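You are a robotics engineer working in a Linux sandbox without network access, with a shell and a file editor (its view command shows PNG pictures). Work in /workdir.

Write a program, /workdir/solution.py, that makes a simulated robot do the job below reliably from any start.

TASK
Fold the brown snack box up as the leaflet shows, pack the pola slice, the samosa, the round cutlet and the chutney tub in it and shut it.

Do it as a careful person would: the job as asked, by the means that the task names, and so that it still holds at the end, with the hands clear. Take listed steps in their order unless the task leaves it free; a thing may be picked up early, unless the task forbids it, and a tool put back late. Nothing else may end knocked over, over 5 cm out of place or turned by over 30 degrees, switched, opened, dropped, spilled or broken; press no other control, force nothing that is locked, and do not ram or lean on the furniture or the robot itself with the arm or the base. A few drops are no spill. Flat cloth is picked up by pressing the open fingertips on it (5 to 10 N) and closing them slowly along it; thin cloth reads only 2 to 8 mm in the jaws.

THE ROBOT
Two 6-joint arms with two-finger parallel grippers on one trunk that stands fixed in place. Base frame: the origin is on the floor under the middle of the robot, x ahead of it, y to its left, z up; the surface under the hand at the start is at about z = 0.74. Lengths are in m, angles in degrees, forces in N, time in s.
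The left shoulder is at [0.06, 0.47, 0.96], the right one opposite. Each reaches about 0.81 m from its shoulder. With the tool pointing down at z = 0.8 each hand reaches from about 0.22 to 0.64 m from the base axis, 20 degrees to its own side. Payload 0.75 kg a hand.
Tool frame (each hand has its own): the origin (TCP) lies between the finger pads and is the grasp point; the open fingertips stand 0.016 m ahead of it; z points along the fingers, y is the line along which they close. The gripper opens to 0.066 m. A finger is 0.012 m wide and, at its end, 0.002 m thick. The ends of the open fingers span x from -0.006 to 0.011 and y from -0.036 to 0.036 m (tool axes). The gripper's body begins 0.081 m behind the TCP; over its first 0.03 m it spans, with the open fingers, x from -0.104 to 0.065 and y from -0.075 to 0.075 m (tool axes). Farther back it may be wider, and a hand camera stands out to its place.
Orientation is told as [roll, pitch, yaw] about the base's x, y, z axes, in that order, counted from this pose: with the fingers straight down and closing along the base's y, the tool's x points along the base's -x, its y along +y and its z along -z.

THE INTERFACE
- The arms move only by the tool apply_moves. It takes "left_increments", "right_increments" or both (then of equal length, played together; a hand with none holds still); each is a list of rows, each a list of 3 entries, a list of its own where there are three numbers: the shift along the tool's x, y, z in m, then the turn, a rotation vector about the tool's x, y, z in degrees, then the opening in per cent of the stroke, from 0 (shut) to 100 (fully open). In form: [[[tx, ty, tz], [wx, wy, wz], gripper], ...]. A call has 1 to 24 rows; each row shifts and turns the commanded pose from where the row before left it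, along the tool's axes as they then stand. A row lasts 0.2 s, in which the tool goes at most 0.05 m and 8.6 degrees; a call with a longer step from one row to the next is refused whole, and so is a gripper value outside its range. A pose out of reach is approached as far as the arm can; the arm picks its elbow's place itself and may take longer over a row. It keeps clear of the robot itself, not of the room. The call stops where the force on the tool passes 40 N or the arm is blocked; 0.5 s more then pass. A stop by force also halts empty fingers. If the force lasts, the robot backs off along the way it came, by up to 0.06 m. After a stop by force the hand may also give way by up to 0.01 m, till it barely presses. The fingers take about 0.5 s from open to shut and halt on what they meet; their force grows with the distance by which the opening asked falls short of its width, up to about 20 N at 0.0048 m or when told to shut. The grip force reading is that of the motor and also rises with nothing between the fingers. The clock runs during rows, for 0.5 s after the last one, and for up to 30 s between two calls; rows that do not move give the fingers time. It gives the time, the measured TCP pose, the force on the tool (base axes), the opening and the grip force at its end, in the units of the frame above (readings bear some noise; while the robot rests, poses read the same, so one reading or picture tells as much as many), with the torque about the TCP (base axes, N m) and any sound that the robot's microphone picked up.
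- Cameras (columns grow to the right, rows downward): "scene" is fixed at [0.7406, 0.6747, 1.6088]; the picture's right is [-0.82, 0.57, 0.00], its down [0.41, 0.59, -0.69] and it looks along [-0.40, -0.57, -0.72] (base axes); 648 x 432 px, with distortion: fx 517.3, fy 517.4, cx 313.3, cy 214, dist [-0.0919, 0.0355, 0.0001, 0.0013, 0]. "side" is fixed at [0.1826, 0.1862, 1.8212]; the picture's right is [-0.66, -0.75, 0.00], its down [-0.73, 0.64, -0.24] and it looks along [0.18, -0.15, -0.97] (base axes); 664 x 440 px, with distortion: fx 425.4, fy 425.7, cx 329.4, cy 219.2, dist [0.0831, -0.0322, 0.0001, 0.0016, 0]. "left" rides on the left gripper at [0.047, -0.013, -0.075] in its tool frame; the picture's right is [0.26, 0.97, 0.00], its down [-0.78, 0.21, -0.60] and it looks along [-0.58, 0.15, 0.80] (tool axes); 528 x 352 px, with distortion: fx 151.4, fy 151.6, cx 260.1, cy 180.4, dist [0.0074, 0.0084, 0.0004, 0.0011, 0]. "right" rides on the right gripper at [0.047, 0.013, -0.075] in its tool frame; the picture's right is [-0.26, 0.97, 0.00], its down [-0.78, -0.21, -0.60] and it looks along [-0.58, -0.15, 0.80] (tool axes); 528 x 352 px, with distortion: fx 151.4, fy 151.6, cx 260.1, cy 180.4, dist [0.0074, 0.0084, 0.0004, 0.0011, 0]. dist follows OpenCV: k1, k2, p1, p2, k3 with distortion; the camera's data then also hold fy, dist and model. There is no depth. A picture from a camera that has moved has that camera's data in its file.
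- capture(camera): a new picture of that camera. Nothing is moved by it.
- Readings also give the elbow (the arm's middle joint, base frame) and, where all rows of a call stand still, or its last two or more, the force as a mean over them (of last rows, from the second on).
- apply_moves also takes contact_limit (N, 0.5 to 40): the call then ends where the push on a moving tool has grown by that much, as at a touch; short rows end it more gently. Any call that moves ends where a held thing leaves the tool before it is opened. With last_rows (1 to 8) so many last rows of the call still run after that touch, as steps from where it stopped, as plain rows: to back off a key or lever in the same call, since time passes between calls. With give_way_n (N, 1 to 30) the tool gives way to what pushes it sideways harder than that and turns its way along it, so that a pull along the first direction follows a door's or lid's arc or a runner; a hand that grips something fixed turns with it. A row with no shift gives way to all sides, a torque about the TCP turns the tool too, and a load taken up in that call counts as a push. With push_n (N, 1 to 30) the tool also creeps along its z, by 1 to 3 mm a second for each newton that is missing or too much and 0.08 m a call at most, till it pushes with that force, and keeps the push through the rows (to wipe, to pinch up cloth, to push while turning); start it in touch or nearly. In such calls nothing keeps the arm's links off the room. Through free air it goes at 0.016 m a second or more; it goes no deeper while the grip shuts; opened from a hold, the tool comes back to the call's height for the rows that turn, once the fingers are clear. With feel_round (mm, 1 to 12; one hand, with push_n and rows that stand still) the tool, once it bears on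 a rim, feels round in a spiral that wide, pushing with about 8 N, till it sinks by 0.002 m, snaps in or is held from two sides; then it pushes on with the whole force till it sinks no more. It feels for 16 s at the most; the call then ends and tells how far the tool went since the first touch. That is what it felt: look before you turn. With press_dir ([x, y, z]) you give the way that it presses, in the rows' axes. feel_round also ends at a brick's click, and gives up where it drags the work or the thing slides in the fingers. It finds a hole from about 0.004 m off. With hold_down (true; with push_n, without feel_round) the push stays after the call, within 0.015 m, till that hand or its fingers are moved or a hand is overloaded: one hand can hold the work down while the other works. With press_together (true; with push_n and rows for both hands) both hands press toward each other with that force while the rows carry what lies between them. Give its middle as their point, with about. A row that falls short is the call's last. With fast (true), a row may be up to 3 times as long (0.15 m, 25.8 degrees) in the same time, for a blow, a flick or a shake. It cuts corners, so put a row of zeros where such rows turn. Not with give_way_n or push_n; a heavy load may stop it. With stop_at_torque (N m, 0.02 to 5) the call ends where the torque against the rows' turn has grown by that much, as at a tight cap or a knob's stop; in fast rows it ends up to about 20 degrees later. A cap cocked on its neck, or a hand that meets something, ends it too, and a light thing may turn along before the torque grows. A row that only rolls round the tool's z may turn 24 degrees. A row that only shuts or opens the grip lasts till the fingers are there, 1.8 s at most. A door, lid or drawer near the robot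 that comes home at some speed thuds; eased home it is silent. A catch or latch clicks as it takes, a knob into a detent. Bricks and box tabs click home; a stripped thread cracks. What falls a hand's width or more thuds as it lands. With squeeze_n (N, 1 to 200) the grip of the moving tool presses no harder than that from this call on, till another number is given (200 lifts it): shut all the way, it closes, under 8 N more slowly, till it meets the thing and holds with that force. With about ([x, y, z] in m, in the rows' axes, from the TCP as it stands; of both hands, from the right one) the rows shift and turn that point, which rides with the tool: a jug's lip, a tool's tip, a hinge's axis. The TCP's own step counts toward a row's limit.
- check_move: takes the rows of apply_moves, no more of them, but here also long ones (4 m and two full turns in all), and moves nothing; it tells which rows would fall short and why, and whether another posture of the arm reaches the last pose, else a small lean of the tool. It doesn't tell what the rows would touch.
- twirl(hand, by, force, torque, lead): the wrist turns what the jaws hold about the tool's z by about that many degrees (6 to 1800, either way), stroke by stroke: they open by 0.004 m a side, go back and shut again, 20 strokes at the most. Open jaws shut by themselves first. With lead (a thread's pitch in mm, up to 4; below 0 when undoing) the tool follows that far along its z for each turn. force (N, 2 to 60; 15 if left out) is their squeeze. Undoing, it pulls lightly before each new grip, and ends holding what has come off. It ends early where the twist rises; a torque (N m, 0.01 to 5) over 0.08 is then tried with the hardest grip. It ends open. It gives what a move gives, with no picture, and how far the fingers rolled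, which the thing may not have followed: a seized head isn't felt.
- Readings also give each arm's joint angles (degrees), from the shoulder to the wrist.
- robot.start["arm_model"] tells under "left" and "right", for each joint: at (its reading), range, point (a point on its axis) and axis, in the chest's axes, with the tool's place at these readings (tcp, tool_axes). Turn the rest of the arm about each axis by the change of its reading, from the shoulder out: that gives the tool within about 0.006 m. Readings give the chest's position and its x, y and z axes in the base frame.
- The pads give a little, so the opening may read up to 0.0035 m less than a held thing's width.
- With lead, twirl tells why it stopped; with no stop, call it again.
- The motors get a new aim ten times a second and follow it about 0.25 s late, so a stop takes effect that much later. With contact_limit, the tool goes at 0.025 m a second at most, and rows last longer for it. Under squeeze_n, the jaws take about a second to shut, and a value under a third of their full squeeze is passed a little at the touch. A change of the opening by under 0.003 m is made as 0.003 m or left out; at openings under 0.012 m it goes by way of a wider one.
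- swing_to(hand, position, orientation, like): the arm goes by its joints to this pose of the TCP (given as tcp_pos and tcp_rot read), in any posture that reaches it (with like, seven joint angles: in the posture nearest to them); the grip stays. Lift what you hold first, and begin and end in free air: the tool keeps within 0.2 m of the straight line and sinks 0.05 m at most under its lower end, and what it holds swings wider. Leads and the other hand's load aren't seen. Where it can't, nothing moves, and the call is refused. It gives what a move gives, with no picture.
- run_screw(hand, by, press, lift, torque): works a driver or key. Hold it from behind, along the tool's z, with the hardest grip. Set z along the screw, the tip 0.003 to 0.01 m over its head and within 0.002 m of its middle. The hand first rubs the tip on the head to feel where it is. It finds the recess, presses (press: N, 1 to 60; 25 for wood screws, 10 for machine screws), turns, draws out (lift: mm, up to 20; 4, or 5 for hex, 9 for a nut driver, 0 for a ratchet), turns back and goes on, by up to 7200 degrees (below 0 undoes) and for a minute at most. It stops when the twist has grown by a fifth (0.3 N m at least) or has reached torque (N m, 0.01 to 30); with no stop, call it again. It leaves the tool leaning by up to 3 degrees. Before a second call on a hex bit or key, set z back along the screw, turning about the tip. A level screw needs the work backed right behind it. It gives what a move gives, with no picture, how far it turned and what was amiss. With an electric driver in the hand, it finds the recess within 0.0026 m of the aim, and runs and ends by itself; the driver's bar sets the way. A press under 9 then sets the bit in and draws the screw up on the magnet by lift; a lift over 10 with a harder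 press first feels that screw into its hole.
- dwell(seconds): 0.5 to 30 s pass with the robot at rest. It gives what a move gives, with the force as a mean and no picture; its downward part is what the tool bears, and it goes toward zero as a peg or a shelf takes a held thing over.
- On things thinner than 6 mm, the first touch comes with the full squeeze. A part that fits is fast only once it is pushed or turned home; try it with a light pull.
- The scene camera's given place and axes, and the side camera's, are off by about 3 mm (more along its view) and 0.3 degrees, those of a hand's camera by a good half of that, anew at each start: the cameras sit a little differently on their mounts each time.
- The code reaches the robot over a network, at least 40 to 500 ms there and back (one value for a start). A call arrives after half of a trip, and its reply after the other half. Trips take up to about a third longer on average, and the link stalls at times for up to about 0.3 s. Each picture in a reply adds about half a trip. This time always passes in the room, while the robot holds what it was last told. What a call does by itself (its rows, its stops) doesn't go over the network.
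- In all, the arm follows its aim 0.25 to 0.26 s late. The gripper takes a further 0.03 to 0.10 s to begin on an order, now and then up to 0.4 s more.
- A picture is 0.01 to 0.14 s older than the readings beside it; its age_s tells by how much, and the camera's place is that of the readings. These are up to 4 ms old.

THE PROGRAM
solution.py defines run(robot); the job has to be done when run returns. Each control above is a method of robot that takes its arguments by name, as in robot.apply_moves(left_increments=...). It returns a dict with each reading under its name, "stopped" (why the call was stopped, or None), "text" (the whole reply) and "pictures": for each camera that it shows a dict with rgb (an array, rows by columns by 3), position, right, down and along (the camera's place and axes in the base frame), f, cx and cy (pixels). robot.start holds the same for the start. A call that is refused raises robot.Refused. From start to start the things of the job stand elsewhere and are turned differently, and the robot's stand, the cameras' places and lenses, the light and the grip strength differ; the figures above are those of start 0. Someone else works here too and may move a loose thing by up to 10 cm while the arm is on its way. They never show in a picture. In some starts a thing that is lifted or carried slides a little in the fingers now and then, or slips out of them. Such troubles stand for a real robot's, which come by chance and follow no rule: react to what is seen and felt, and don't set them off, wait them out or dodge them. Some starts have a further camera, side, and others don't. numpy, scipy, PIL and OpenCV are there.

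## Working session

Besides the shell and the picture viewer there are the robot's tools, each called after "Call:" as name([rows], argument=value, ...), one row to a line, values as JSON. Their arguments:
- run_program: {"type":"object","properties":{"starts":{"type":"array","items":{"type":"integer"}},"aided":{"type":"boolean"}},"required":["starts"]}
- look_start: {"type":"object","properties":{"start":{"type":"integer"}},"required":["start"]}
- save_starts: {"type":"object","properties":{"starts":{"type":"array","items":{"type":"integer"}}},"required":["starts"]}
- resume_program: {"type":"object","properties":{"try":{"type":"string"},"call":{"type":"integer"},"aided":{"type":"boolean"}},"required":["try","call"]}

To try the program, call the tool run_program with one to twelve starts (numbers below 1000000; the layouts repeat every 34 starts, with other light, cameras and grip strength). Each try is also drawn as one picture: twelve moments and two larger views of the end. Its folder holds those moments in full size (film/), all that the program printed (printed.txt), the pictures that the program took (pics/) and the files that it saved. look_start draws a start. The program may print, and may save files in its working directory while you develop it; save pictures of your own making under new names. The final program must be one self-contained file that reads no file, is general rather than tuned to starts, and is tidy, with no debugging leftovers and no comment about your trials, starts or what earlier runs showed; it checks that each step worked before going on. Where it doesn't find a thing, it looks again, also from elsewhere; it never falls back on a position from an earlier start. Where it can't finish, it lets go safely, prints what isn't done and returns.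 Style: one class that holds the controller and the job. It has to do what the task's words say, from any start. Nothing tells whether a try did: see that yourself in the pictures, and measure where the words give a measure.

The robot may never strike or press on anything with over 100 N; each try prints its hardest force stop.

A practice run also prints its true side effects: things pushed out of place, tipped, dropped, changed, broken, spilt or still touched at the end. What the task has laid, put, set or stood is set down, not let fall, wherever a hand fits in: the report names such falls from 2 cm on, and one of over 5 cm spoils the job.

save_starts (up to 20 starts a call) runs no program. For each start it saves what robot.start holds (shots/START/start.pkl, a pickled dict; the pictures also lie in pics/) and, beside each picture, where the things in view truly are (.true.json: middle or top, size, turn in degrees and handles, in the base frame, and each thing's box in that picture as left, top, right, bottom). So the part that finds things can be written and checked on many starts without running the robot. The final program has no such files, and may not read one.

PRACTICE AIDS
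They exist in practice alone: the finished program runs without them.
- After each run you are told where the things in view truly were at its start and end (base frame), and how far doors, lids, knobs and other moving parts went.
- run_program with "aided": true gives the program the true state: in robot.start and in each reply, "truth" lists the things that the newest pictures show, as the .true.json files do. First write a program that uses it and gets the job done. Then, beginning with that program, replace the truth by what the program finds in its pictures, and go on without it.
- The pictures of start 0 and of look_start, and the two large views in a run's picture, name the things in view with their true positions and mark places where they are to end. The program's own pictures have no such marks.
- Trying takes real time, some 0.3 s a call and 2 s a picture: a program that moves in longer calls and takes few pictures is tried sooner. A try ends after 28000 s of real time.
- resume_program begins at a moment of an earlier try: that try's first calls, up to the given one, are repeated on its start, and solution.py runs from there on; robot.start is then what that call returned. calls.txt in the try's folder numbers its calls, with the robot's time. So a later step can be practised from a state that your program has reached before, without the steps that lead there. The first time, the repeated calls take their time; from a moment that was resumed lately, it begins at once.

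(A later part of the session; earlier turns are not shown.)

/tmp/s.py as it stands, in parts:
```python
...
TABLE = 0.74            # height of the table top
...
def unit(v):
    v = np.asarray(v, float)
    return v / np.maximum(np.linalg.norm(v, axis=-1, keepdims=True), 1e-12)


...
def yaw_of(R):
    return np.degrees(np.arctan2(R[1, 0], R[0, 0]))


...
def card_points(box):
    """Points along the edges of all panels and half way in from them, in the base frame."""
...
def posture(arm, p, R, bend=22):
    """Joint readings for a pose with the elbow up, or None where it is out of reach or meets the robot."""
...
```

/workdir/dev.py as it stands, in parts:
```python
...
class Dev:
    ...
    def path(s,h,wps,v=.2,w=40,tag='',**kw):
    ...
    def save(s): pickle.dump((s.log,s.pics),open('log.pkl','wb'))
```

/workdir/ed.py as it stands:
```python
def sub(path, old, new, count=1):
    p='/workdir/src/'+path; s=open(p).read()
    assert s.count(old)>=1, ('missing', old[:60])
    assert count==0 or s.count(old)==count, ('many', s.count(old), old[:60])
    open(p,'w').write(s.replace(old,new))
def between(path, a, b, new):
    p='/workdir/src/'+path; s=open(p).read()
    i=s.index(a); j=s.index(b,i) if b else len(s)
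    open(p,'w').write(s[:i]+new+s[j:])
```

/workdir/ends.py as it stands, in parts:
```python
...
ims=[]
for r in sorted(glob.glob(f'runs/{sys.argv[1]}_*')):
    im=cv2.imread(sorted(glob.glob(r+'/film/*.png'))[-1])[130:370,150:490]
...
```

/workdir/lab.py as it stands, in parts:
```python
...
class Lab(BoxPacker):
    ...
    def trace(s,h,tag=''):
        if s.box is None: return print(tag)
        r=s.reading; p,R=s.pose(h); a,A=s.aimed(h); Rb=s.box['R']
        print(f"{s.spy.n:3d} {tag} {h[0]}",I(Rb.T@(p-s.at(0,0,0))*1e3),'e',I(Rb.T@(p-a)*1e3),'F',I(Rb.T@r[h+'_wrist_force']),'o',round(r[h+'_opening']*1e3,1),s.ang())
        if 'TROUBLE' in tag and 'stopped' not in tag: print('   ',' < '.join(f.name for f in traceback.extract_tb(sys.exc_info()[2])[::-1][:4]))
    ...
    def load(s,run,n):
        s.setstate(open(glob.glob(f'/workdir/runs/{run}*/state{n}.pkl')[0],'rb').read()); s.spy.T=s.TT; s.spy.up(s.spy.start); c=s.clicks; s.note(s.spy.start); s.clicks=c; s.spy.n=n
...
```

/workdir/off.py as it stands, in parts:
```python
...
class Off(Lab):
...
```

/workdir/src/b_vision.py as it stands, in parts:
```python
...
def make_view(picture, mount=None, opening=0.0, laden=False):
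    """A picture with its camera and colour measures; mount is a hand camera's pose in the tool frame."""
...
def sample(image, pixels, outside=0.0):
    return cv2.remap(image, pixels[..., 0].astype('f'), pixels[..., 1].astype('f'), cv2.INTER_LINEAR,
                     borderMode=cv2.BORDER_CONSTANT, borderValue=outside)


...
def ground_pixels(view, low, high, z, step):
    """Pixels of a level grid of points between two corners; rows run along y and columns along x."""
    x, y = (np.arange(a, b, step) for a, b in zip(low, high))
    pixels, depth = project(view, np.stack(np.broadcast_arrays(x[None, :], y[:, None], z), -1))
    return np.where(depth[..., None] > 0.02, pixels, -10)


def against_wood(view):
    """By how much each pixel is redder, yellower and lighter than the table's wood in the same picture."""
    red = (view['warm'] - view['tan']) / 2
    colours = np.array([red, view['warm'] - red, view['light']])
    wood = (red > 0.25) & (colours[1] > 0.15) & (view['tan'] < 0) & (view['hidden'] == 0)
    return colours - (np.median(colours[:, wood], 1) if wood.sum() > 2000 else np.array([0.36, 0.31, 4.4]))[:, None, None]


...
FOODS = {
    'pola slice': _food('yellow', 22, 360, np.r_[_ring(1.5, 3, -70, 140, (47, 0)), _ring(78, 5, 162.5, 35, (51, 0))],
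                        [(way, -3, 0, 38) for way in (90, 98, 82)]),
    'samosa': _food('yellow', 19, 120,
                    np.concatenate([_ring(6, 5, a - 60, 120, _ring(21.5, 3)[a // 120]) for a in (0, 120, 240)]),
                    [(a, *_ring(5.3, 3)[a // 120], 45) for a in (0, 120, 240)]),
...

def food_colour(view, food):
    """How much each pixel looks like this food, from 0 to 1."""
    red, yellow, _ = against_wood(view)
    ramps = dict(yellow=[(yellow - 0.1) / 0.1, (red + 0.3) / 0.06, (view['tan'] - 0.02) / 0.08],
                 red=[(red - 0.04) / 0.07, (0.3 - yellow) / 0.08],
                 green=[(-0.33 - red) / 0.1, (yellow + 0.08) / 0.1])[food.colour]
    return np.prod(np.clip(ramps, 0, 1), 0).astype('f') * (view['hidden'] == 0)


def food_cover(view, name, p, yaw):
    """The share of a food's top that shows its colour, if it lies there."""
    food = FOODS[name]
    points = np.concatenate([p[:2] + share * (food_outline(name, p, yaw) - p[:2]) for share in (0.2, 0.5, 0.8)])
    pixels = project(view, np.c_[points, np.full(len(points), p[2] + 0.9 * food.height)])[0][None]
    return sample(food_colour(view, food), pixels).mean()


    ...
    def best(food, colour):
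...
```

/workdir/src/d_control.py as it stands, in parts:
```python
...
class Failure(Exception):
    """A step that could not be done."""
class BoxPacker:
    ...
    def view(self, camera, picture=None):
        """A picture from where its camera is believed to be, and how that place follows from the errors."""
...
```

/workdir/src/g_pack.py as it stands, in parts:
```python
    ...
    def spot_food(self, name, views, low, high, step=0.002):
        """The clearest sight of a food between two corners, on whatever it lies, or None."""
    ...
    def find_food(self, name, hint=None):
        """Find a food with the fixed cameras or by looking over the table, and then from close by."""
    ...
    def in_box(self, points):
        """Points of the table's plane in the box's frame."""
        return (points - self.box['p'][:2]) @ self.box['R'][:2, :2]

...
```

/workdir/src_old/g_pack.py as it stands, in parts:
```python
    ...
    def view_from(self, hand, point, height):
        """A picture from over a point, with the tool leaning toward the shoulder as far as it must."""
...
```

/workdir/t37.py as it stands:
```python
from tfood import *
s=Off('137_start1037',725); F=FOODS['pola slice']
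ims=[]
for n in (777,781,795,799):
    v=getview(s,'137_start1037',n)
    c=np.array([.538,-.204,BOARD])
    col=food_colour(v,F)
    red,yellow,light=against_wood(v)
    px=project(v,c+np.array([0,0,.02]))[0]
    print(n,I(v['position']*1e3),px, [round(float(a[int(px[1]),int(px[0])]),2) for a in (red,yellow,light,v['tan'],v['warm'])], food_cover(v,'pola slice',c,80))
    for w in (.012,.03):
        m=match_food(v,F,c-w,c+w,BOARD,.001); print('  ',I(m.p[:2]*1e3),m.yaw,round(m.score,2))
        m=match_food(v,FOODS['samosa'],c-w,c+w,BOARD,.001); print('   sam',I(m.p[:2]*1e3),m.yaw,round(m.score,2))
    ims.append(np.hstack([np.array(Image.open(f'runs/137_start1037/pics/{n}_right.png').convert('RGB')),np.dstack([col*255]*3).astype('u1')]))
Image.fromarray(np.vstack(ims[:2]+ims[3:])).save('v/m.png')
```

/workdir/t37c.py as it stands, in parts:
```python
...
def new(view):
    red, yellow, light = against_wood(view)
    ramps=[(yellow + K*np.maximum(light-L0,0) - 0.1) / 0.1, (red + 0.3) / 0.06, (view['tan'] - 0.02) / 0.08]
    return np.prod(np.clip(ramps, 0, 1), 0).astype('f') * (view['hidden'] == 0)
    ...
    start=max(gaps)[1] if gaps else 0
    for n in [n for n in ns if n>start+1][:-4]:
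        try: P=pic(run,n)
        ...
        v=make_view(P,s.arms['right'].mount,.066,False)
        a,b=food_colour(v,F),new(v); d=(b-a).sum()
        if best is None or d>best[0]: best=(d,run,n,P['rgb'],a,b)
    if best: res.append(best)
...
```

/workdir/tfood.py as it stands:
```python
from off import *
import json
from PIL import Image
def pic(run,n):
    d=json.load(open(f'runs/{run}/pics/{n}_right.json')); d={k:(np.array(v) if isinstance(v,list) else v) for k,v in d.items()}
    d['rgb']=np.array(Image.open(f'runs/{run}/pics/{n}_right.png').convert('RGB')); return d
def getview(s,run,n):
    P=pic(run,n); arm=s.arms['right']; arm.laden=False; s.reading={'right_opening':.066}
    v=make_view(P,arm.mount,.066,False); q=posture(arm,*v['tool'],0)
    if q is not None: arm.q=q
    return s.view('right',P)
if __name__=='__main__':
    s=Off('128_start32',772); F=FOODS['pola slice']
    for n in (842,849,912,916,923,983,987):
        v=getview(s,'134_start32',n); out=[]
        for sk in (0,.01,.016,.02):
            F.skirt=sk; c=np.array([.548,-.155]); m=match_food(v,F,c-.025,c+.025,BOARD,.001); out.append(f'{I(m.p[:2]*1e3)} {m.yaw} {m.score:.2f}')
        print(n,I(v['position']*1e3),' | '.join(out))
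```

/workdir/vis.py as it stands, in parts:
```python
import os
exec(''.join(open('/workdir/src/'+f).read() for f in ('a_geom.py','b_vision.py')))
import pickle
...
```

View /workdir/v/m.png

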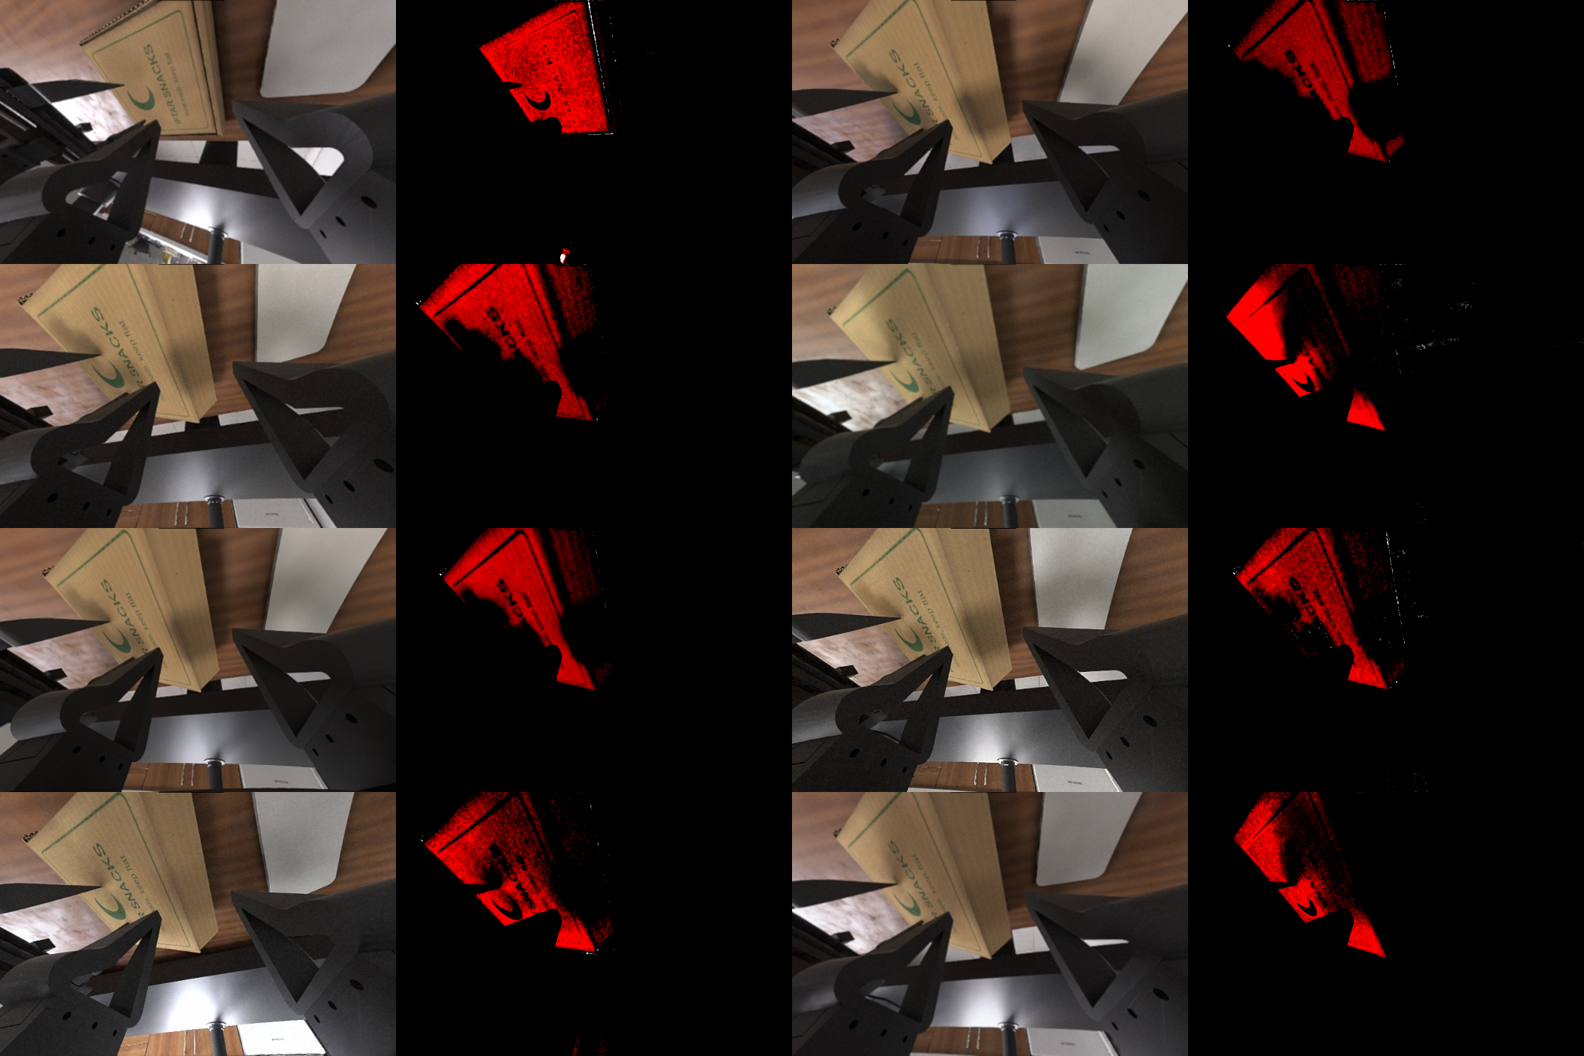

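```bash
cd /workdir && python3 - <<'EOF'
s=open('t37c.py').read()
s=s.replace("for n in [n for n in ns if n>start+1][:-4]:","for n in [n for n in ns if n>600]:")
s=s.replace("        if best is None or d>best[0]","        if cv2.erode(a,np.ones((5,5))).sum()<200 or food_colour(v,FOODS['round cutlet']).sum()<100: continue\n        if best is None or d>best[0]")
open('t37c.py','w').write(s)
EOF
python3 t37c.py 0.4 0.35
```

```text
[(6482, '137_start1036', 871), (6044, '136_start1023', 749), (4622, '136_start1021', 823), (3055, '137_start1041', 842), (2961, '136_start1030', 834), (2323, '136_start1028', 885), (2293, '136_start1022', 783), (2175, '136_start1025', 876), (2022, '136_start1029', 880), (1891, '137_start1034', 748), (1871, '136_start1027', 891), (1802, '137_start1038', 832), (1749, '137_start1037', 795), (1426, '137_start1035', 755), (1422, '137_start1039', 939), (1409, '136_start1024', 863), (1373, '137_start1024', 761), (1310, '136_start1026', 821), (1252, '136_start1031', 794), (1238, '137_start1032', 869), (1184, '136_start1020', 793), (711, '137_start1045', 898), (338, '137_start1040', 808)]
```

View /workdir/v/m.png

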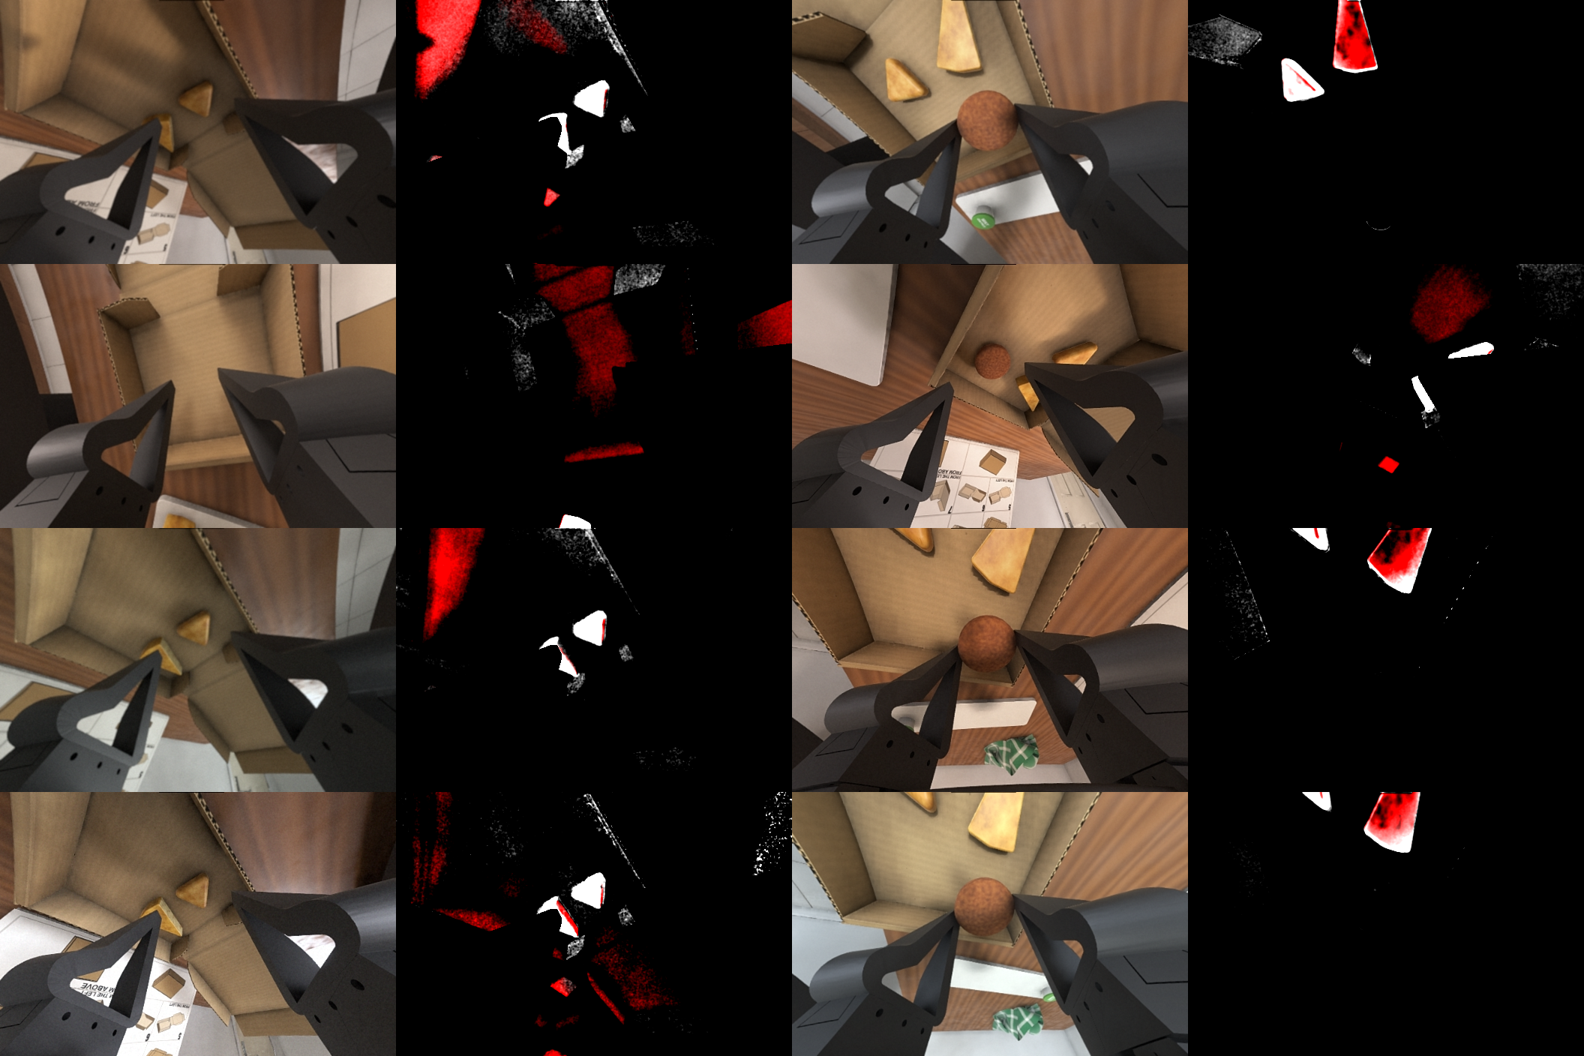

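```bash
cd /workdir && cp -r src keep/src_137 && python3 - <<'EOF'
import sys; sys.path.insert(0,'/workdir')
from ed import *
between('b_vision.py','def food_colour(view, food):','def food_cover(','''def food_colour(view, food):
    """How much each pixel looks like this food, from 0 to 1; pale glare counts where it adjoins the full colour."""
    def likeness(glare):
        ramps = dict(yellow=[(yellow + glare - 0.1) / 0.1, (red + 0.3) / 0.06, (view['tan'] - 0.02) / 0.08],
                     red=[(red - 0.04) / 0.07, (0.3 - yellow) / 0.08],
                     green=[(-0.33 - red) / 0.1, (yellow + 0.08) / 0.1])[food.colour]
        return np.prod(np.clip(ramps, 0, 1), 0).astype('f') * (view['hidden'] == 0)

    red, yellow, light = against_wood(view)
    full, pale = likeness(0), likeness(0.5 * np.maximum(light - 0.35, 0))
    _, parts = cv2.connectedComponents((pale > 0.5).astype('u1'), connectivity=4)
    return np.where(np.isin(parts, parts[cv2.erode(full, np.ones((3, 3))) > 0.9]), pale, full)


''')
s=open('t37c.py').read()
s=s.replace("a,b=food_colour(v,F),new(v)","a,b=new(v),food_colour(v,F)")
open('t37c.py','w').write(s)
EOF
python3 t37.py; python3 t37c.py 0 0.35
```

```text
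777 485,-224,927 [267.0023 134.6285] [-0.04, 0.47, 0.42, 0.43, 1.15] 1.0
   537,-203 78 0.95
   sam 456,-286 0 0.0
   537,-203 78 0.95
   sam 549,-178 102 0.13
781 549,-214,898 [263.1874 153.9472] [-0.07, 0.25, 0.55, 0.24, 0.88] 0.99786586
   536,-204 78 0.96
   sam 456,-286 0 0.0
   536,-204 78 0.96
   sam 548,-180 102 0.13
795 486,-225,926 [267.4808 134.1503] [-0.04, 0.44, 0.43, 0.4, 1.12] 1.0
   537,-203 78 0.95
   sam 456,-286 0 0.0
   537,-203 78 0.95
   sam 550,-180 102 0.14
799 549,-215,898 [262.4902 153.5939] [-0.07, 0.24, 0.55, 0.23, 0.87] 1.0
   535,-204 78 0.96
   sam 456,-286 0 0.0
   535,-204 78 0.96
   sam 546,-179 102 0.13
[(3251, '136_start1030', 834), (2534, '136_start1022', 783), (2374, '136_start1025', 876), (2075, '137_start1034', 748), (2033, '136_start1029', 880), (1912, '137_start1038', 832), (1786, '137_start1037', 777), (1706, '136_start1028', 872), (1456, '136_start1027', 878), (1389, '137_start1039', 939), (1363, '136_start1026', 821), (1260, '136_start1031', 794), (1237, '137_start1032', 869), (939, '137_start1036', 789), (862, '137_start1024', 841), (601, '136_start1020', 759), (541, '136_start1023', 789), (519, '136_start1021', 876), (508, '137_start1041', 835), (433, '137_start1035', 730), (410, '137_start1045', 944), (343, '136_start1024', 900), (300, '137_start1040', 857)]
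```

View /workdir/v/m.png

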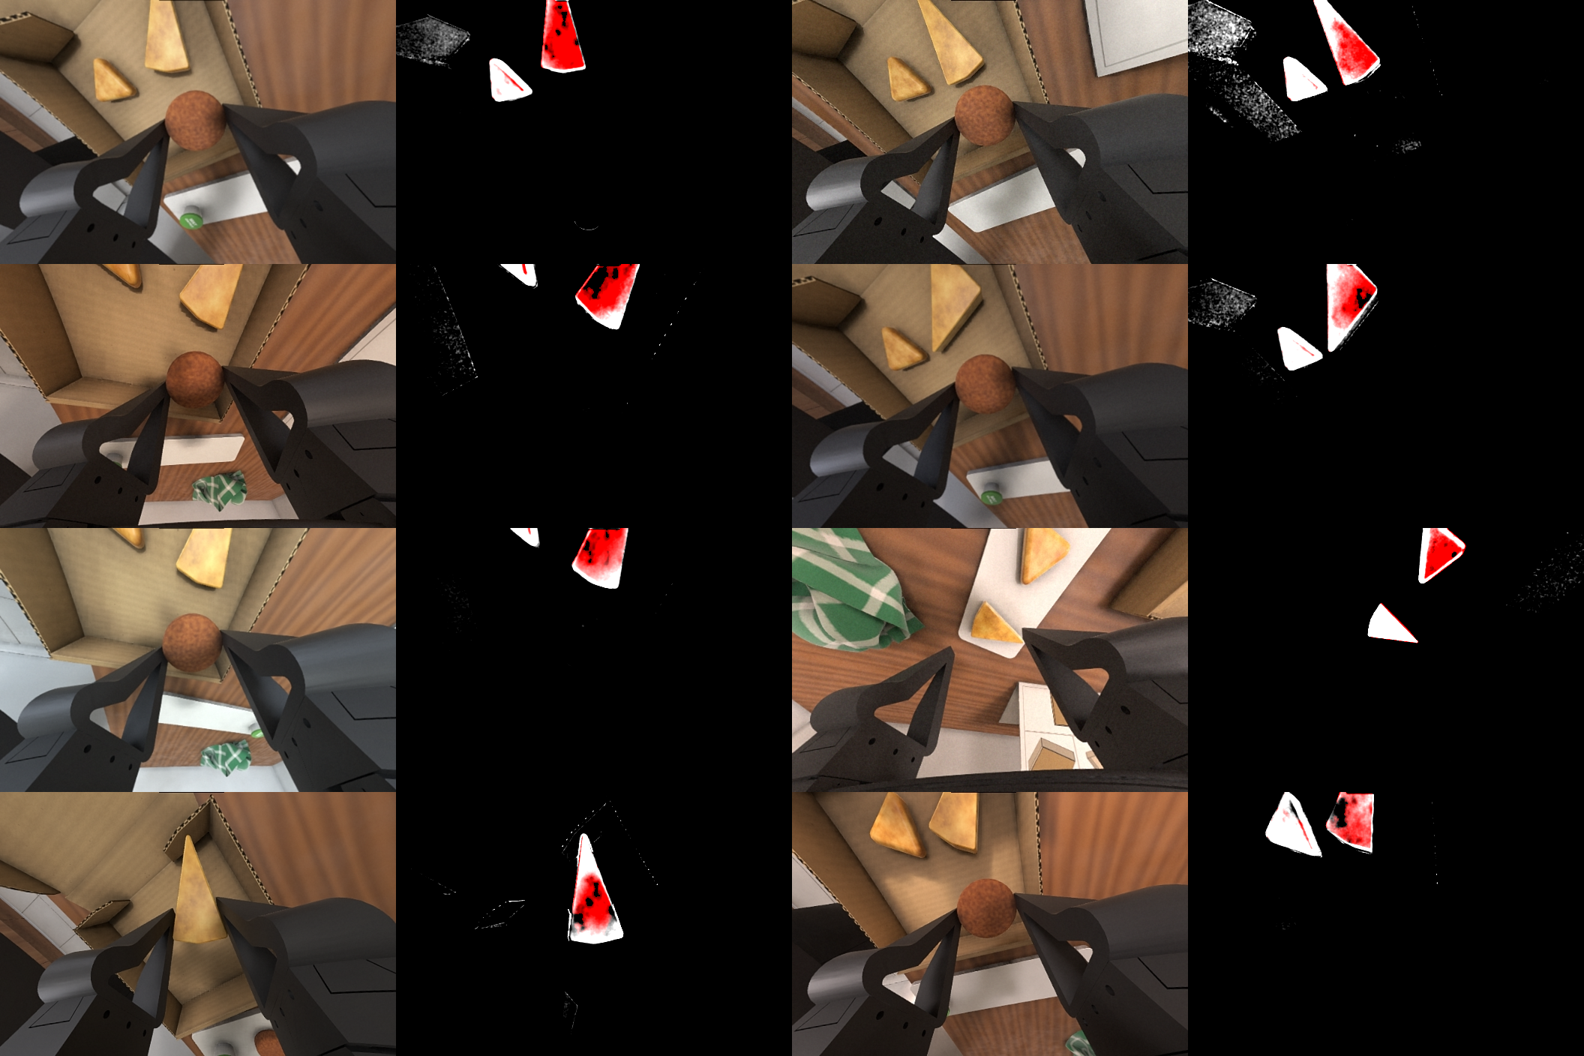

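```bash
cd /workdir && python3 - <<'EOF'
import sys; sys.path.insert(0,'/workdir')
from ed import *
between('g_pack.py','    def find_food(','    def in_box(','''    def find_food(self, name, hint=None):
        """Find a food with the fixed cameras or by looking over the table, and then from close by."""
        def close_look(point, yaw):
            self.view_from(hand, point, 0.1, yaw)
            return self.spot_food(name, [self.view(hand)], point - 0.05, point + 0.05)

        hand, low, high = 'right', (0.2, -0.55), (0.78, 0.3)
        if hint is not None and (seen := close_look(hint, 0)):
            return seen
        points = (None, (0.35, -0.2), (0.55, -0.2), self.box['p'], (0.4, -0.4), (0.6, -0.35), (0.3, -0.05))
        for point, yaw in zip(points, (0, 40, -40, 0, 70, -70, 0)):
            if point is not None:
                self.view_from(hand, np.r_[point[:2], TABLE], 0.17)
            seen = self.spot_food(name, [self.view(camera) for camera in (hand, *self.fixed)[point is None:]], low, high)
            if seen and (seen := close_look(seen.p, yaw)):
                return seen
        raise Failure(f'the {name} is not to be seen')

    def food_shift(self, name, seen):
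        """Make sure from right above a food that it still lies as seen; a steep view also tells by how much that is off."""
        view, period = self.view('right'), FOODS[name].period
        steep = unit(view['position'] - seen.p)[2] > 0.77
        again = steep and self.spot_food(name, [view], seen.p - 0.012, seen.p + 0.012, 0.001)
        self.trace('right', f'again {again and (again.p - seen.p, again.yaw - seen.yaw, again.score)} {steep}')
        if again and abs((again.yaw - seen.yaw + period / 2) % period - period / 2) <= 15:
            return again.p - seen.p
        if food_cover(view, name, seen.p, seen.yaw) < (0.7 if steep else 0.3):
            raise Failure(f'the {name} has moved')
        return np.zeros(3)

''')
EOF
grep -nE "place|TROUBLE|dump|edge" runs/137_start1033/out.txt | cut -c1-170 | head -20; python3 - <<'EOF'
import sys; sys.path.insert(0,'/workdir')
from off import *
s=Off('137_start1033',235)
print(s.table_edge, s.box['p'], yaw_of(s.box['R']), {k:round(v) for k,v in s.box.items() if k not in 'pR'}, s.arms['left'].points[1], s.arms['left'].error[:12].round(3))
EOF
cat off.py; cat src/c_arm.py
```

```text
19:dump 25 step 1 real 31s
21: 25 place blank 390,160 0.000 now 0.147 l 3,29,97 e 0,1,-3 F 5,-2,-1 o 66.1 T=472,78,-19
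58:105 place sides 430,220 0.036 now 0.142 l 109,-3,81 e -1,-1,-3 F 0,0,-2 o 66.1 
119:dump 235 step 2 real 276s
121:235 place sides 430,220 0.036 now 0.059 l -77,-3,82 e 0,0,-2 F 1,1,-2 o 66.1 
125:243 TROUBLE Failure('the far front ear is out of reach') l -98,-1,88 e 1,0,-1 F 1,0,-2 o 40.3 ns=88 T=436,218,0
129:251 TROUBLE Failure('the far front ear is out of reach') l 1,1,167 e 1,1,-3 F -5,3,-1 o 66.1 
133:259 TROUBLE Failure('the far front ear is out of reach') l -1,1,168 e -1,1,-2 F -4,4,0 o 66.1 
137:267 TROUBLE Failure('the far front ear is out of reach') l 0,-1,169 e 0,-1,-1 F -5,2,0 o 66.1 
141:275 TROUBLE Failure('the far front ear is out of reach') l -1,1,168 e -1,1,-2 F -2,1,0 o 66.1 
145:283 TROUBLE Failure('the far front ear is out of reach') l -2,-1,169 e -2,-1,-1 F -4,3,0 o 66.1 
149:291 TROUBLE Failure('the far front ear is out of reach') l -1,2,167 e 0,2,-3 F -3,2,0 o 66.1 
0.21500000000000002 [0.458  0.2215 0.7415] 2.074387362110213 {'front': 0, 'top': 0, 'inner': 0, 'back': 0, 'lid': 0, 'tuck': 0, 'near side': 88, 'near front ear': 0, 'near back ear': 0, 'near wing': 0, 'far side': 88, 'far front ear': 0, 'far back ear': 0, 'far wing': 0} [0.0601 0.47   0.9601] [-0.003 -0.004 -0.001  0.016  0.037 -0.053  0.003  0.    -0.    -0.001  0.007  0.001]
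from lab import *
class Off(Lab):
    def __init__(s,run,n):
        s.setstate(open(glob.glob(f'/workdir/runs/{run}*/state{n}.pkl')[0],'rb').read())
# ---------------------------------------------------------------- arms

HANDS = ('left', 'right')
JOINTS = [0, 1, 3, 4, 5, 6]
STIFFNESS = np.array([60.0, 280, 220, 42, 100, 10])             # N m per radian
LAG = np.radians([0.22, 0.72, 0.45, 0.2, 0.2, 0.36])            # by which friction keeps a joint behind
PLATFORM = (0.195, 0.88)                                        # front edge and top of the robot's stand
ARM_DOUBT = np.r_[[0.02, 0.02, 0.02, 0.04, 0.04, 0.04], [0.004] * 3, [0.012] * 3, [0.0018] * 3, [0.003] * 3]


def make_arm(start, hand):
    """An arm's model, and its state: what was commanded, aimed at and read."""
    model, chest = start['arm_model'][hand], np.array(start['chest position'])
    u, _, v = np.linalg.svd(np.array(model['tool_axes']).T)
    position, R = np.array(start[hand + '_tcp_pos']), from_rpy(start[hand + '_tcp_rot'])
    camera, axes = camera_pose(start['pictures'][hand])
    return SimpleNamespace(
        at=np.radians(model['at'])[JOINTS], limits=np.radians(model['range'])[JOINTS],
        points=np.array(model['point'])[JOINTS] + chest, axes=unit(np.array(model['axis'])[JOINTS]),
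        tcp=np.array(model['tcp']) + chest, R=u @ v, mount=(R.T @ (camera - position), axes @ R),
        error=np.zeros(len(ARM_DOUBT)), command=(position, R), q=np.radians(start[hand + '_joint angles'])[JOINTS],
        aim=None, adrift=True, heading=np.zeros(6), trim=np.zeros(6), load=np.zeros(6), opening=STROKE,
        laden=False)


def forward(arm, q):
    """Tool position and rotation, Jacobian and joint places of the arm as its motors tell it."""
    R, t, axes, points = np.eye(3), np.zeros(3), [], []
    for axis, point, step in zip(arm.axes, arm.points, spin(arm.axes * (q - arm.at)[:, None])):
        axes.append(R @ axis)
        points.append(R @ point + t)
        R, t = R @ step, t + R @ (point - step @ point)
    p, axes, points = R @ arm.tcp + t, np.array(axes), np.array(points)
    return p, R @ arm.R, np.vstack([np.cross(axes, p - points).T, axes.T]), points


def inverse(arm, p, R, q):
    """Joint angles near q for a pose as the motors tell it, and by how much they miss it."""
    for _ in range(40):
        here, facing, J, _ = forward(arm, q)
        miss = np.r_[p - here, 0.2 * rotvec(R @ facing.T)]
        if np.linalg.norm(miss) < 2e-5:
            break
        J[3:] *= 0.2
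        step = J.T @ np.linalg.solve(J @ J.T + 1e-5 * np.eye(6), miss)
        q = np.clip(q + step * min(1, 0.4 / abs(step).max()), *arm.limits.T)
    return q, np.linalg.norm(miss)


def true_pose(arm, q):
    """Where the tool really is at these joint readings."""
    p, R, _, _ = forward(arm, q + arm.error[:6])
    lean = spin(arm.error[9:12])
    return arm.points[1] + arm.error[6:9] + lean @ (p - arm.points[1]), lean @ R


def joints_for(arm, p, R, q):
    """The joint readings near q at which the tool really is at this pose, and by how much they miss it."""
    lean = spin(arm.error[9:12])
    q, miss = inverse(arm, arm.points[1] + lean.T @ (p - arm.points[1] - arm.error[6:9]), lean.T @ R, q + arm.error[:6])
    return q - arm.error[:6], miss


def allowed(arm, q, p, R, bend):
    """Whether the joints are in range, elbow and wrist are bent, and the hand is clear of stand and table."""
    margin = np.degrees(np.minimum(q - arm.limits[:, 0], arm.limits[:, 1] - q))
    hand = p + HAND @ R.T
    return (margin.min() > 5 and np.degrees(q[2]) > bend and abs(q[3]) < 2 and np.degrees(q[4]) > 9
            and hand[:, 2].min() > TABLE + 0.02 and not ((hand[:, 0] < PLATFORM[0]) & (hand[:, 2] < PLATFORM[1])).any())


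def posture(arm, p, R, bend=22):
    """Joint readings for a pose with the elbow up, or None where it is out of reach or meets the robot."""
    wrist = p - 0.2 * R[:, 2] - arm.points[1]
    seed = np.array([arm.axes[0, 2] * np.arctan2(wrist[1], wrist[0]), 0.5, 1.2, 0, 1.5, 0])
    _, facing, J, _ = forward(arm, seed)
    seed[5] = np.arctan2(np.cross(facing[:, 1], R[:, 1]) @ J[3:, 5], facing[:, 1] @ R[:, 1])
    q, miss = joints_for(arm, p, R, seed)
    return q if miss < 0.001 and allowed(arm, q, p, R, bend) else None


def track(arm, poses, bend=22):
    """Joint readings along straight lines through poses, or None where the arm cannot follow them."""
    joints = [posture(arm, poses[0]['p'], poses[0]['R'], bend)]
    if joints[0] is None:
        return None
    for first, second in zip(poses, poses[1:]):
        shift, twist = second['p'] - first['p'], rotvec(second['R'] @ first['R'].T)
        count = int(max(np.linalg.norm(shift) / 0.05, np.linalg.norm(twist) / 0.16)) + 1
        for t in np.arange(1, count + 1) / count:
            p, R = first['p'] + t * shift, spin(t * twist) @ first['R']
            q, miss = joints_for(arm, p, R, joints[-1])
            if miss > 0.001 or abs(q - joints[-1]).max() > 0.7 or not allowed(arm, q, p, R, bend):
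                return None
            joints.append(q)
    return np.array(joints)


def give(arm, q, load):
    """How far the joints yield to their own weight and to a force and torque that the tool exerts."""
    _, R, J, points = forward(arm, q)
    centres = np.array([(points[1] + points[2]) / 2, (points[2] + points[3]) / 2, points[4],
                        points[4] + R @ [-0.02, 0, 0.11]])
    weights = np.outer([0.45, 0.4, 0.25, 0.42], -9.8 * Z)
    sag = [np.cross(centres[first:] - points[j], weights[first:]).sum(0) @ J[3:, j]
           for j, first in enumerate((0, 0, 1, 2, 3, 3))]
    return (sag - J.T @ load) / STIFFNESS


def cross_matrix(v):
    return np.cross(np.eye(3), v)
```

```bash
cd /workdir && ls runs/137_start1033 | grep -v fit | head -20; ls runs/137_start1033/film | tail -4
```

```text
calls.txt
film
film.png
look0027.pkl
look0033.pkl
look0038.pkl
look0050.pkl
look0053.pkl
look0068.pkl
look0071.pkl
look0086.pkl
look0089.pkl
look0105.pkl
look0107.pkl
look0111.pkl
look0114.pkl
look0132.pkl
look0135.pkl
look0150.pkl
look0153.pkl
08_410s.png
09_430s.png
10_448s.png
11_461s.png
```

```bash
cd /workdir && sed -n 300,322p src/b_vision.py; cat > t33.py <<'EOF'
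import sys; sys.path.insert(0,'/workdir')
from off import *
from PIL import Image
s=Off('137_start1033',235)
xs=np.arange(.1,.9,.002); ys=np.arange(-.5,.9,.002)
P=np.array([[(x,y,TABLE) for y in ys[::-1]] for x in xs[::-1]])
r=s.room(P)
im=np.dstack([np.clip(r*4000,0,200)]*3).astype('u1').copy()
for p in card_points(s.box):
    cv2.circle(im,(int((.9-p[1])/.002),int((.9-p[0])/.002)),1,(255,0,0),-1)
a=Image.open('runs/137_start1033/film/11_461s.png').convert('RGB'); a=a.resize((700,int(a.height*700/a.width)))
Image.fromarray(np.vstack([im[:,:700],np.array(a)])).save('v/m.png')
EOF
python3 t33.py
```

```text
    _, parts = cv2.connectedComponents(cv2.morphologyEx(bare, cv2.MORPH_CLOSE, np.ones((2, 2))), connectivity=4)
    column, row = ((box['p'][:2] - low) / step).astype(int)
    bare = parts == parts[row, column]
    edge = int(np.median(bare[row - 25:row + 35].argmax(1)))
    bare[:, :edge + 4] = True
    room = cv2.distanceTransform(bare.astype('u1'), cv2.DIST_L2, 5) * step
    return low[0] + (edge - 1) * step, lambda points: sample(room, (points[..., :2] - low) / step)


def _ring(radius, count=24, start=0, span=360, centre=(0, 0)):
    angles = np.radians(start + np.linspace(0, span, count, endpoint=span < 360))
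    return np.c_[np.cos(angles), np.sin(angles)] * radius + centre


def _food(colour, height, period, outline, grips):
    """A thing to pack: outline in mm, the turn after which it repeats, grips as (jaw direction, x, y, width)."""
    return SimpleNamespace(colour=colour, height=height / 1000, period=period, outline=np.array(outline) / 1000,
                           grips=[(way, np.array([x, y, 0]) / 1000, width / 1000) for way, x, y, width in grips])


FOODS = {
    'pola slice': _food('yellow', 22, 360, np.r_[_ring(1.5, 3, -70, 140, (47, 0)), _ring(78, 5, 162.5, 35, (51, 0))],
                        [(way, -3, 0, 38) for way in (90, 98, 82)]),
```

View /workdir/v/m.png

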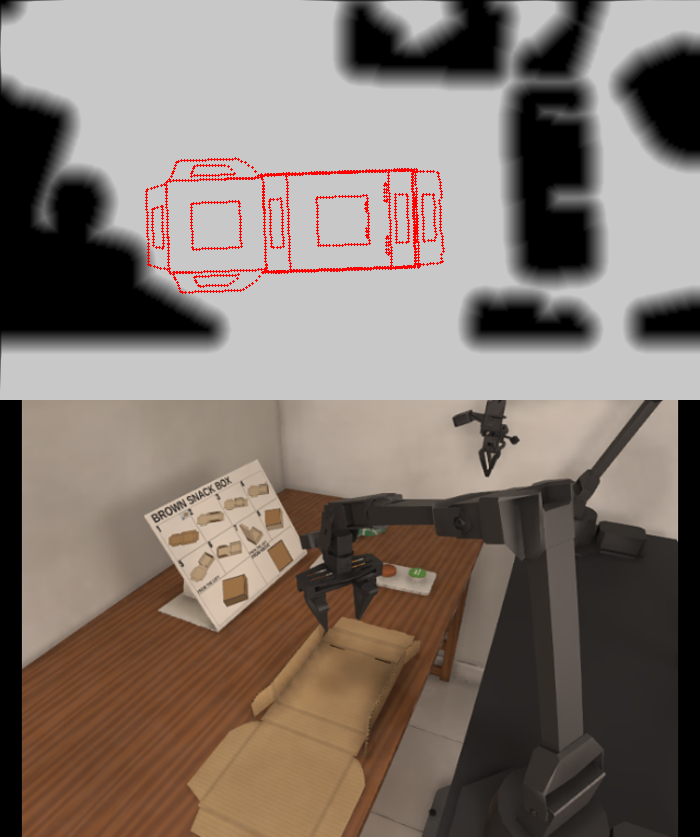

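```bash
cd /workdir && cat > tmap.py <<'EOF'
import sys; sys.path.insert(0,'/workdir')
from off import *
from PIL import Image
import os,re,json
ims=[]
for run in sorted(glob.glob(f'runs/{sys.argv[1]}_*')):
    n=re.search(r'dump (\d+) step 1',open(run+'/out.txt').read()).group(1)
    s=Off(os.path.basename(run),int(n))
    xs=np.arange(.1,.9,.004); ys=np.arange(-.5,.9,.004)
    P=np.stack(np.broadcast_arrays(xs[::-1,None],ys[None,::-1],TABLE),-1)
    r=s.room(P)
    im=np.dstack([np.clip(r*8000,0,200)]*3).astype('u1').copy()
    for p in card_points(s.box): cv2.circle(im,(int((.9-p[1])/.004),int((.9-p[0])/.004)),0,(255,0,0),-1)
    y=int((.9-s.table_edge)/.004); im[y]=(0,255,0)
    cv2.putText(im,f'{run[-4:]} {s.table_edge:.3f} {len(s.fixed)}',(3,15),0,.5,(255,255,0))
    ims.append(np.pad(im,((2,2),(2,2),(0,0)),constant_values=90))
while len(ims)%4: ims.append(ims[0]*0)
Image.fromarray(np.vstack([np.hstack(ims[i:i+4]) for i in range(0,len(ims),4)])).save('v/m.png')
EOF
python3 tmap.py 137; python3 - <<'EOF'
import json,glob
f=sorted(glob.glob('/workdir/shots/13/pics/*scene.true.json'))[0]
d=json.load(open(f)); 
for t in (d if isinstance(d,list) else d.get('things',d)): print(str(t)[:160])
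EOF
```

```text
{'name': 'brown snack box', 'centre': [0.472, 0.078, 0.741], 'size': [0.193, 0.203, 0.003], 'yaw': -19.0, 'tilt': 0, 'foot_top_z': [0.74, 0.743], 'box': [215, 1
{'name': 'pola slice', 'centre': [0.658, -0.2, 0.761], 'size': [0.079, 0.048, 0.022], 'yaw': -87.0, 'tilt': 0, 'foot_top_z': [0.75, 0.772], 'box': [439, 217, 48
{'name': 'brown snack box inside', 'top': [0.472, 0.08, 0.743], 'size': [0.166, 0.166], 'yaw': -19.0}
{'name': 'samosa', 'centre': [0.575, -0.205, 0.759], 'size': [0.05, 0.045, 0.019], 'yaw': -87.0, 'tilt': 0, 'foot_top_z': [0.75, 0.769], 'box': [423, 248, 451, 
{'name': 'round cutlet', 'centre': [0.491, -0.21, 0.759], 'size': [0.05, 0.05, 0.019], 'yaw': 93.0, 'tilt': 0, 'foot_top_z': [0.75, 0.769], 'box': [406, 278, 43
{'name': 'chutney tub', 'centre': [0.408, -0.214, 0.761], 'size': [0.047, 0.047, 0.023], 'yaw': -87.0, 'tilt': 0, 'foot_top_z': [0.75, 0.773], 'box': [384, 310,
{'name': 'small white board', 'centre': [0.533, -0.207, 0.745], 'size': [0.11, 0.34, 0.01], 'yaw': -87.0, 'tilt': 0, 'foot_top_z': [0.74, 0.75], 'box': [357, 20
{'name': 'brown snack box left side', 'centre': [0.357, 0.117, 0.741], 'moves': 'turns', 'axis': [0.32, 0.95, 0.0], 'pivot': [0.38, 0.11, 0.741], 'now': 0.0, 's
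{'name': 'brown snack box left front ear', 'centre': [0.316, -0.003, 0.741], 'handles': [[0.318, -0.028, 0.741]], 'moves': 'turns', 'axis': [-0.95, 0.32, 0.0], 
{'name': 'brown snack box front wall', 'centre': [0.431, -0.041, 0.741], 'moves': 'turns', 'axis': [-0.95, 0.32, 0.0], 'pivot': [0.439, -0.018, 0.741], 'now': -
{'name': 'brown snack box inner wall', 'centre': [0.413, -0.092, 0.741], 'handles': [[0.408, -0.107, 0.741]], 'moves': 'turns', 'axis': [-0.95, 0.32, 0.0], 'piv
{'name': 'brown snack box wall top', 'centre': [0.422, -0.067, 0.741], 'moves': 'turns', 'axis': [-0.95, 0.32, 0.0], 'pivot': [0.423, -0.063, 0.741], 'now': -0.
{'name': 'brown snack box left back ear', 'centre': [0.398, 0.236, 0.741], 'handles': [[0.414, 0.252, 0.741]], 'moves': 'turns', 'axis': [0.95, -0.32, 0.0], 'pi
{'name': 'brown snack box right front ear', 'centre': [0.544, -0.081, 0.741], 'handles': [[0.533, -0.101, 0.741]], 'moves': 'turns', 'axis': [-0.95, 0.32, 0.0],
{'name': 'brown snack box back wall', 'centre': [0.512, 0.197, 0.741], 'moves': 'turns', 'axis': [0.95, -0.32, 0.0], 'pivot': [0.504, 0.174, 0.741], 'now': -0.0
{'name': 'green napkin', 'centre': [0.688, -0.464, 0.763], 'corners': [[0.614, -0.572, 0.759], [0.683, -0.612, 0.754], [0.768, -0.441, 0.778], [0.721, -0.36, 0.
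```

View /workdir/v/m.png

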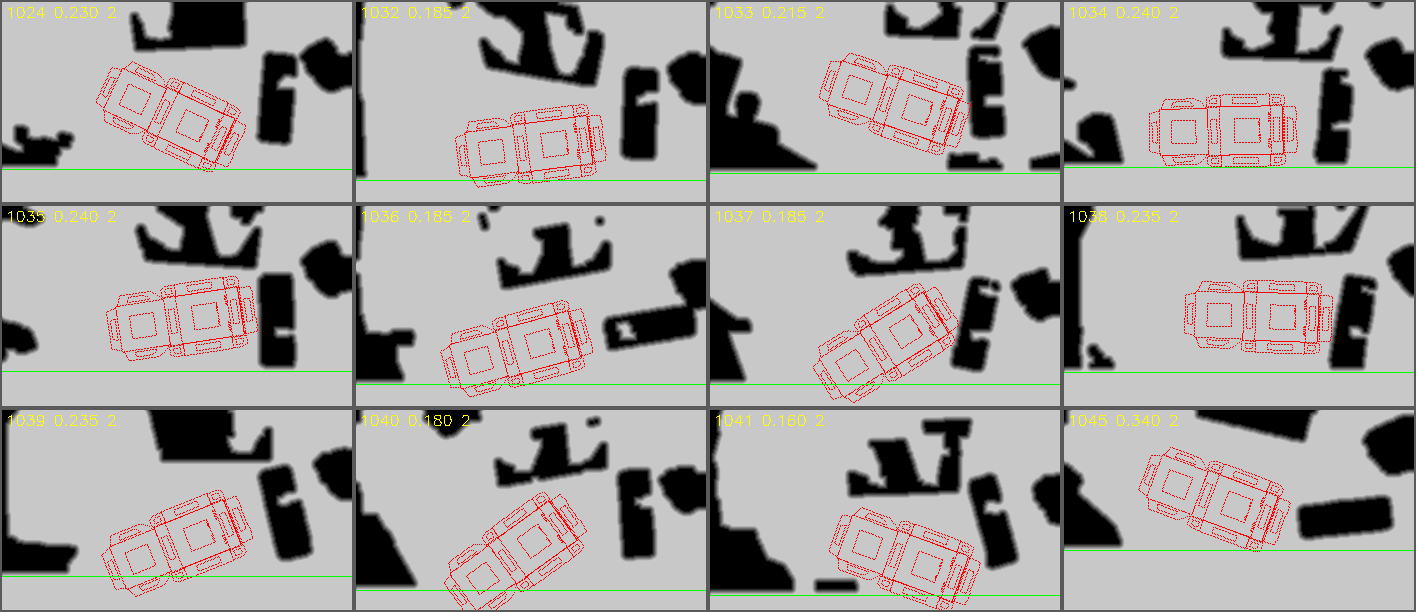

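```bash
cd /workdir && cat > tmap2.py <<'EOF'
import sys; sys.path.insert(0,'/workdir')
from off import *
from PIL import Image
import os,re,json
def pic(f):
    d=json.load(open(f[:-4]+'.json')); d={k:(np.array(v) if isinstance(v,list) else v) for k,v in d.items()}
    d['rgb']=np.array(Image.open(f).convert('RGB')); return d
def views_of(run):
    n=int(re.search(r'dump (\d+) step 1',open(run+'/out.txt').read()).group(1))
    s=Off(os.path.basename(run),n); vs=[]
    fs=[f for f in sorted(glob.glob(run+'/pics/*.png'),key=lambda f:int(os.path.basename(f).split('_')[0])) if int(os.path.basename(f).split('_')[0])>0]
    for f in fs[:8+len(s.fixed)]:
        cam=f.split('_')[-1][:-4]; P=pic(f)
        if cam in s.arms:
            arm=s.arms[cam]; s.reading={cam+'_opening':.066}
            v=make_view(P,arm.mount,.066,False); q=posture(arm,*v['tool'],0)
            if q is not None: arm.q=q
        vs.append(s.view(cam,P))
    return s,vs
if __name__=='__main__':
    ims=[]
    for run in sys.argv[1:]:
        s,vs=views_of('runs/'+run)
        low, high = np.array([0.1, -0.5]), np.array([0.9, 0.9])
        for v in vs:
            px=ground_pixels(v,low,high,TABLE,.005)
            im=np.dstack([sample(v['rgb'][...,i].copy(),px) for i in range(3)])
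            b,k=sample(v['brown'],px)>.5,sample(v['known'],px)>.5
            im[k&~b]=im[k&~b]*.5+[0,0,120]; im[~k]*=.3
            ims.append(np.pad(im.transpose(1,0,2)[::-1,::-1].astype('u1'),((1,1),(1,1),(0,0)),constant_values=255))
        while len(ims)%5: ims.append(ims[0]*0)
    Image.fromarray(np.vstack([np.hstack(ims[i:i+5]) for i in range(0,len(ims),5)])).save('v/m.png')
EOF
python3 tmap2.py 137_start1033 137_start1041 137_start1039
```

```text
(no output)
```

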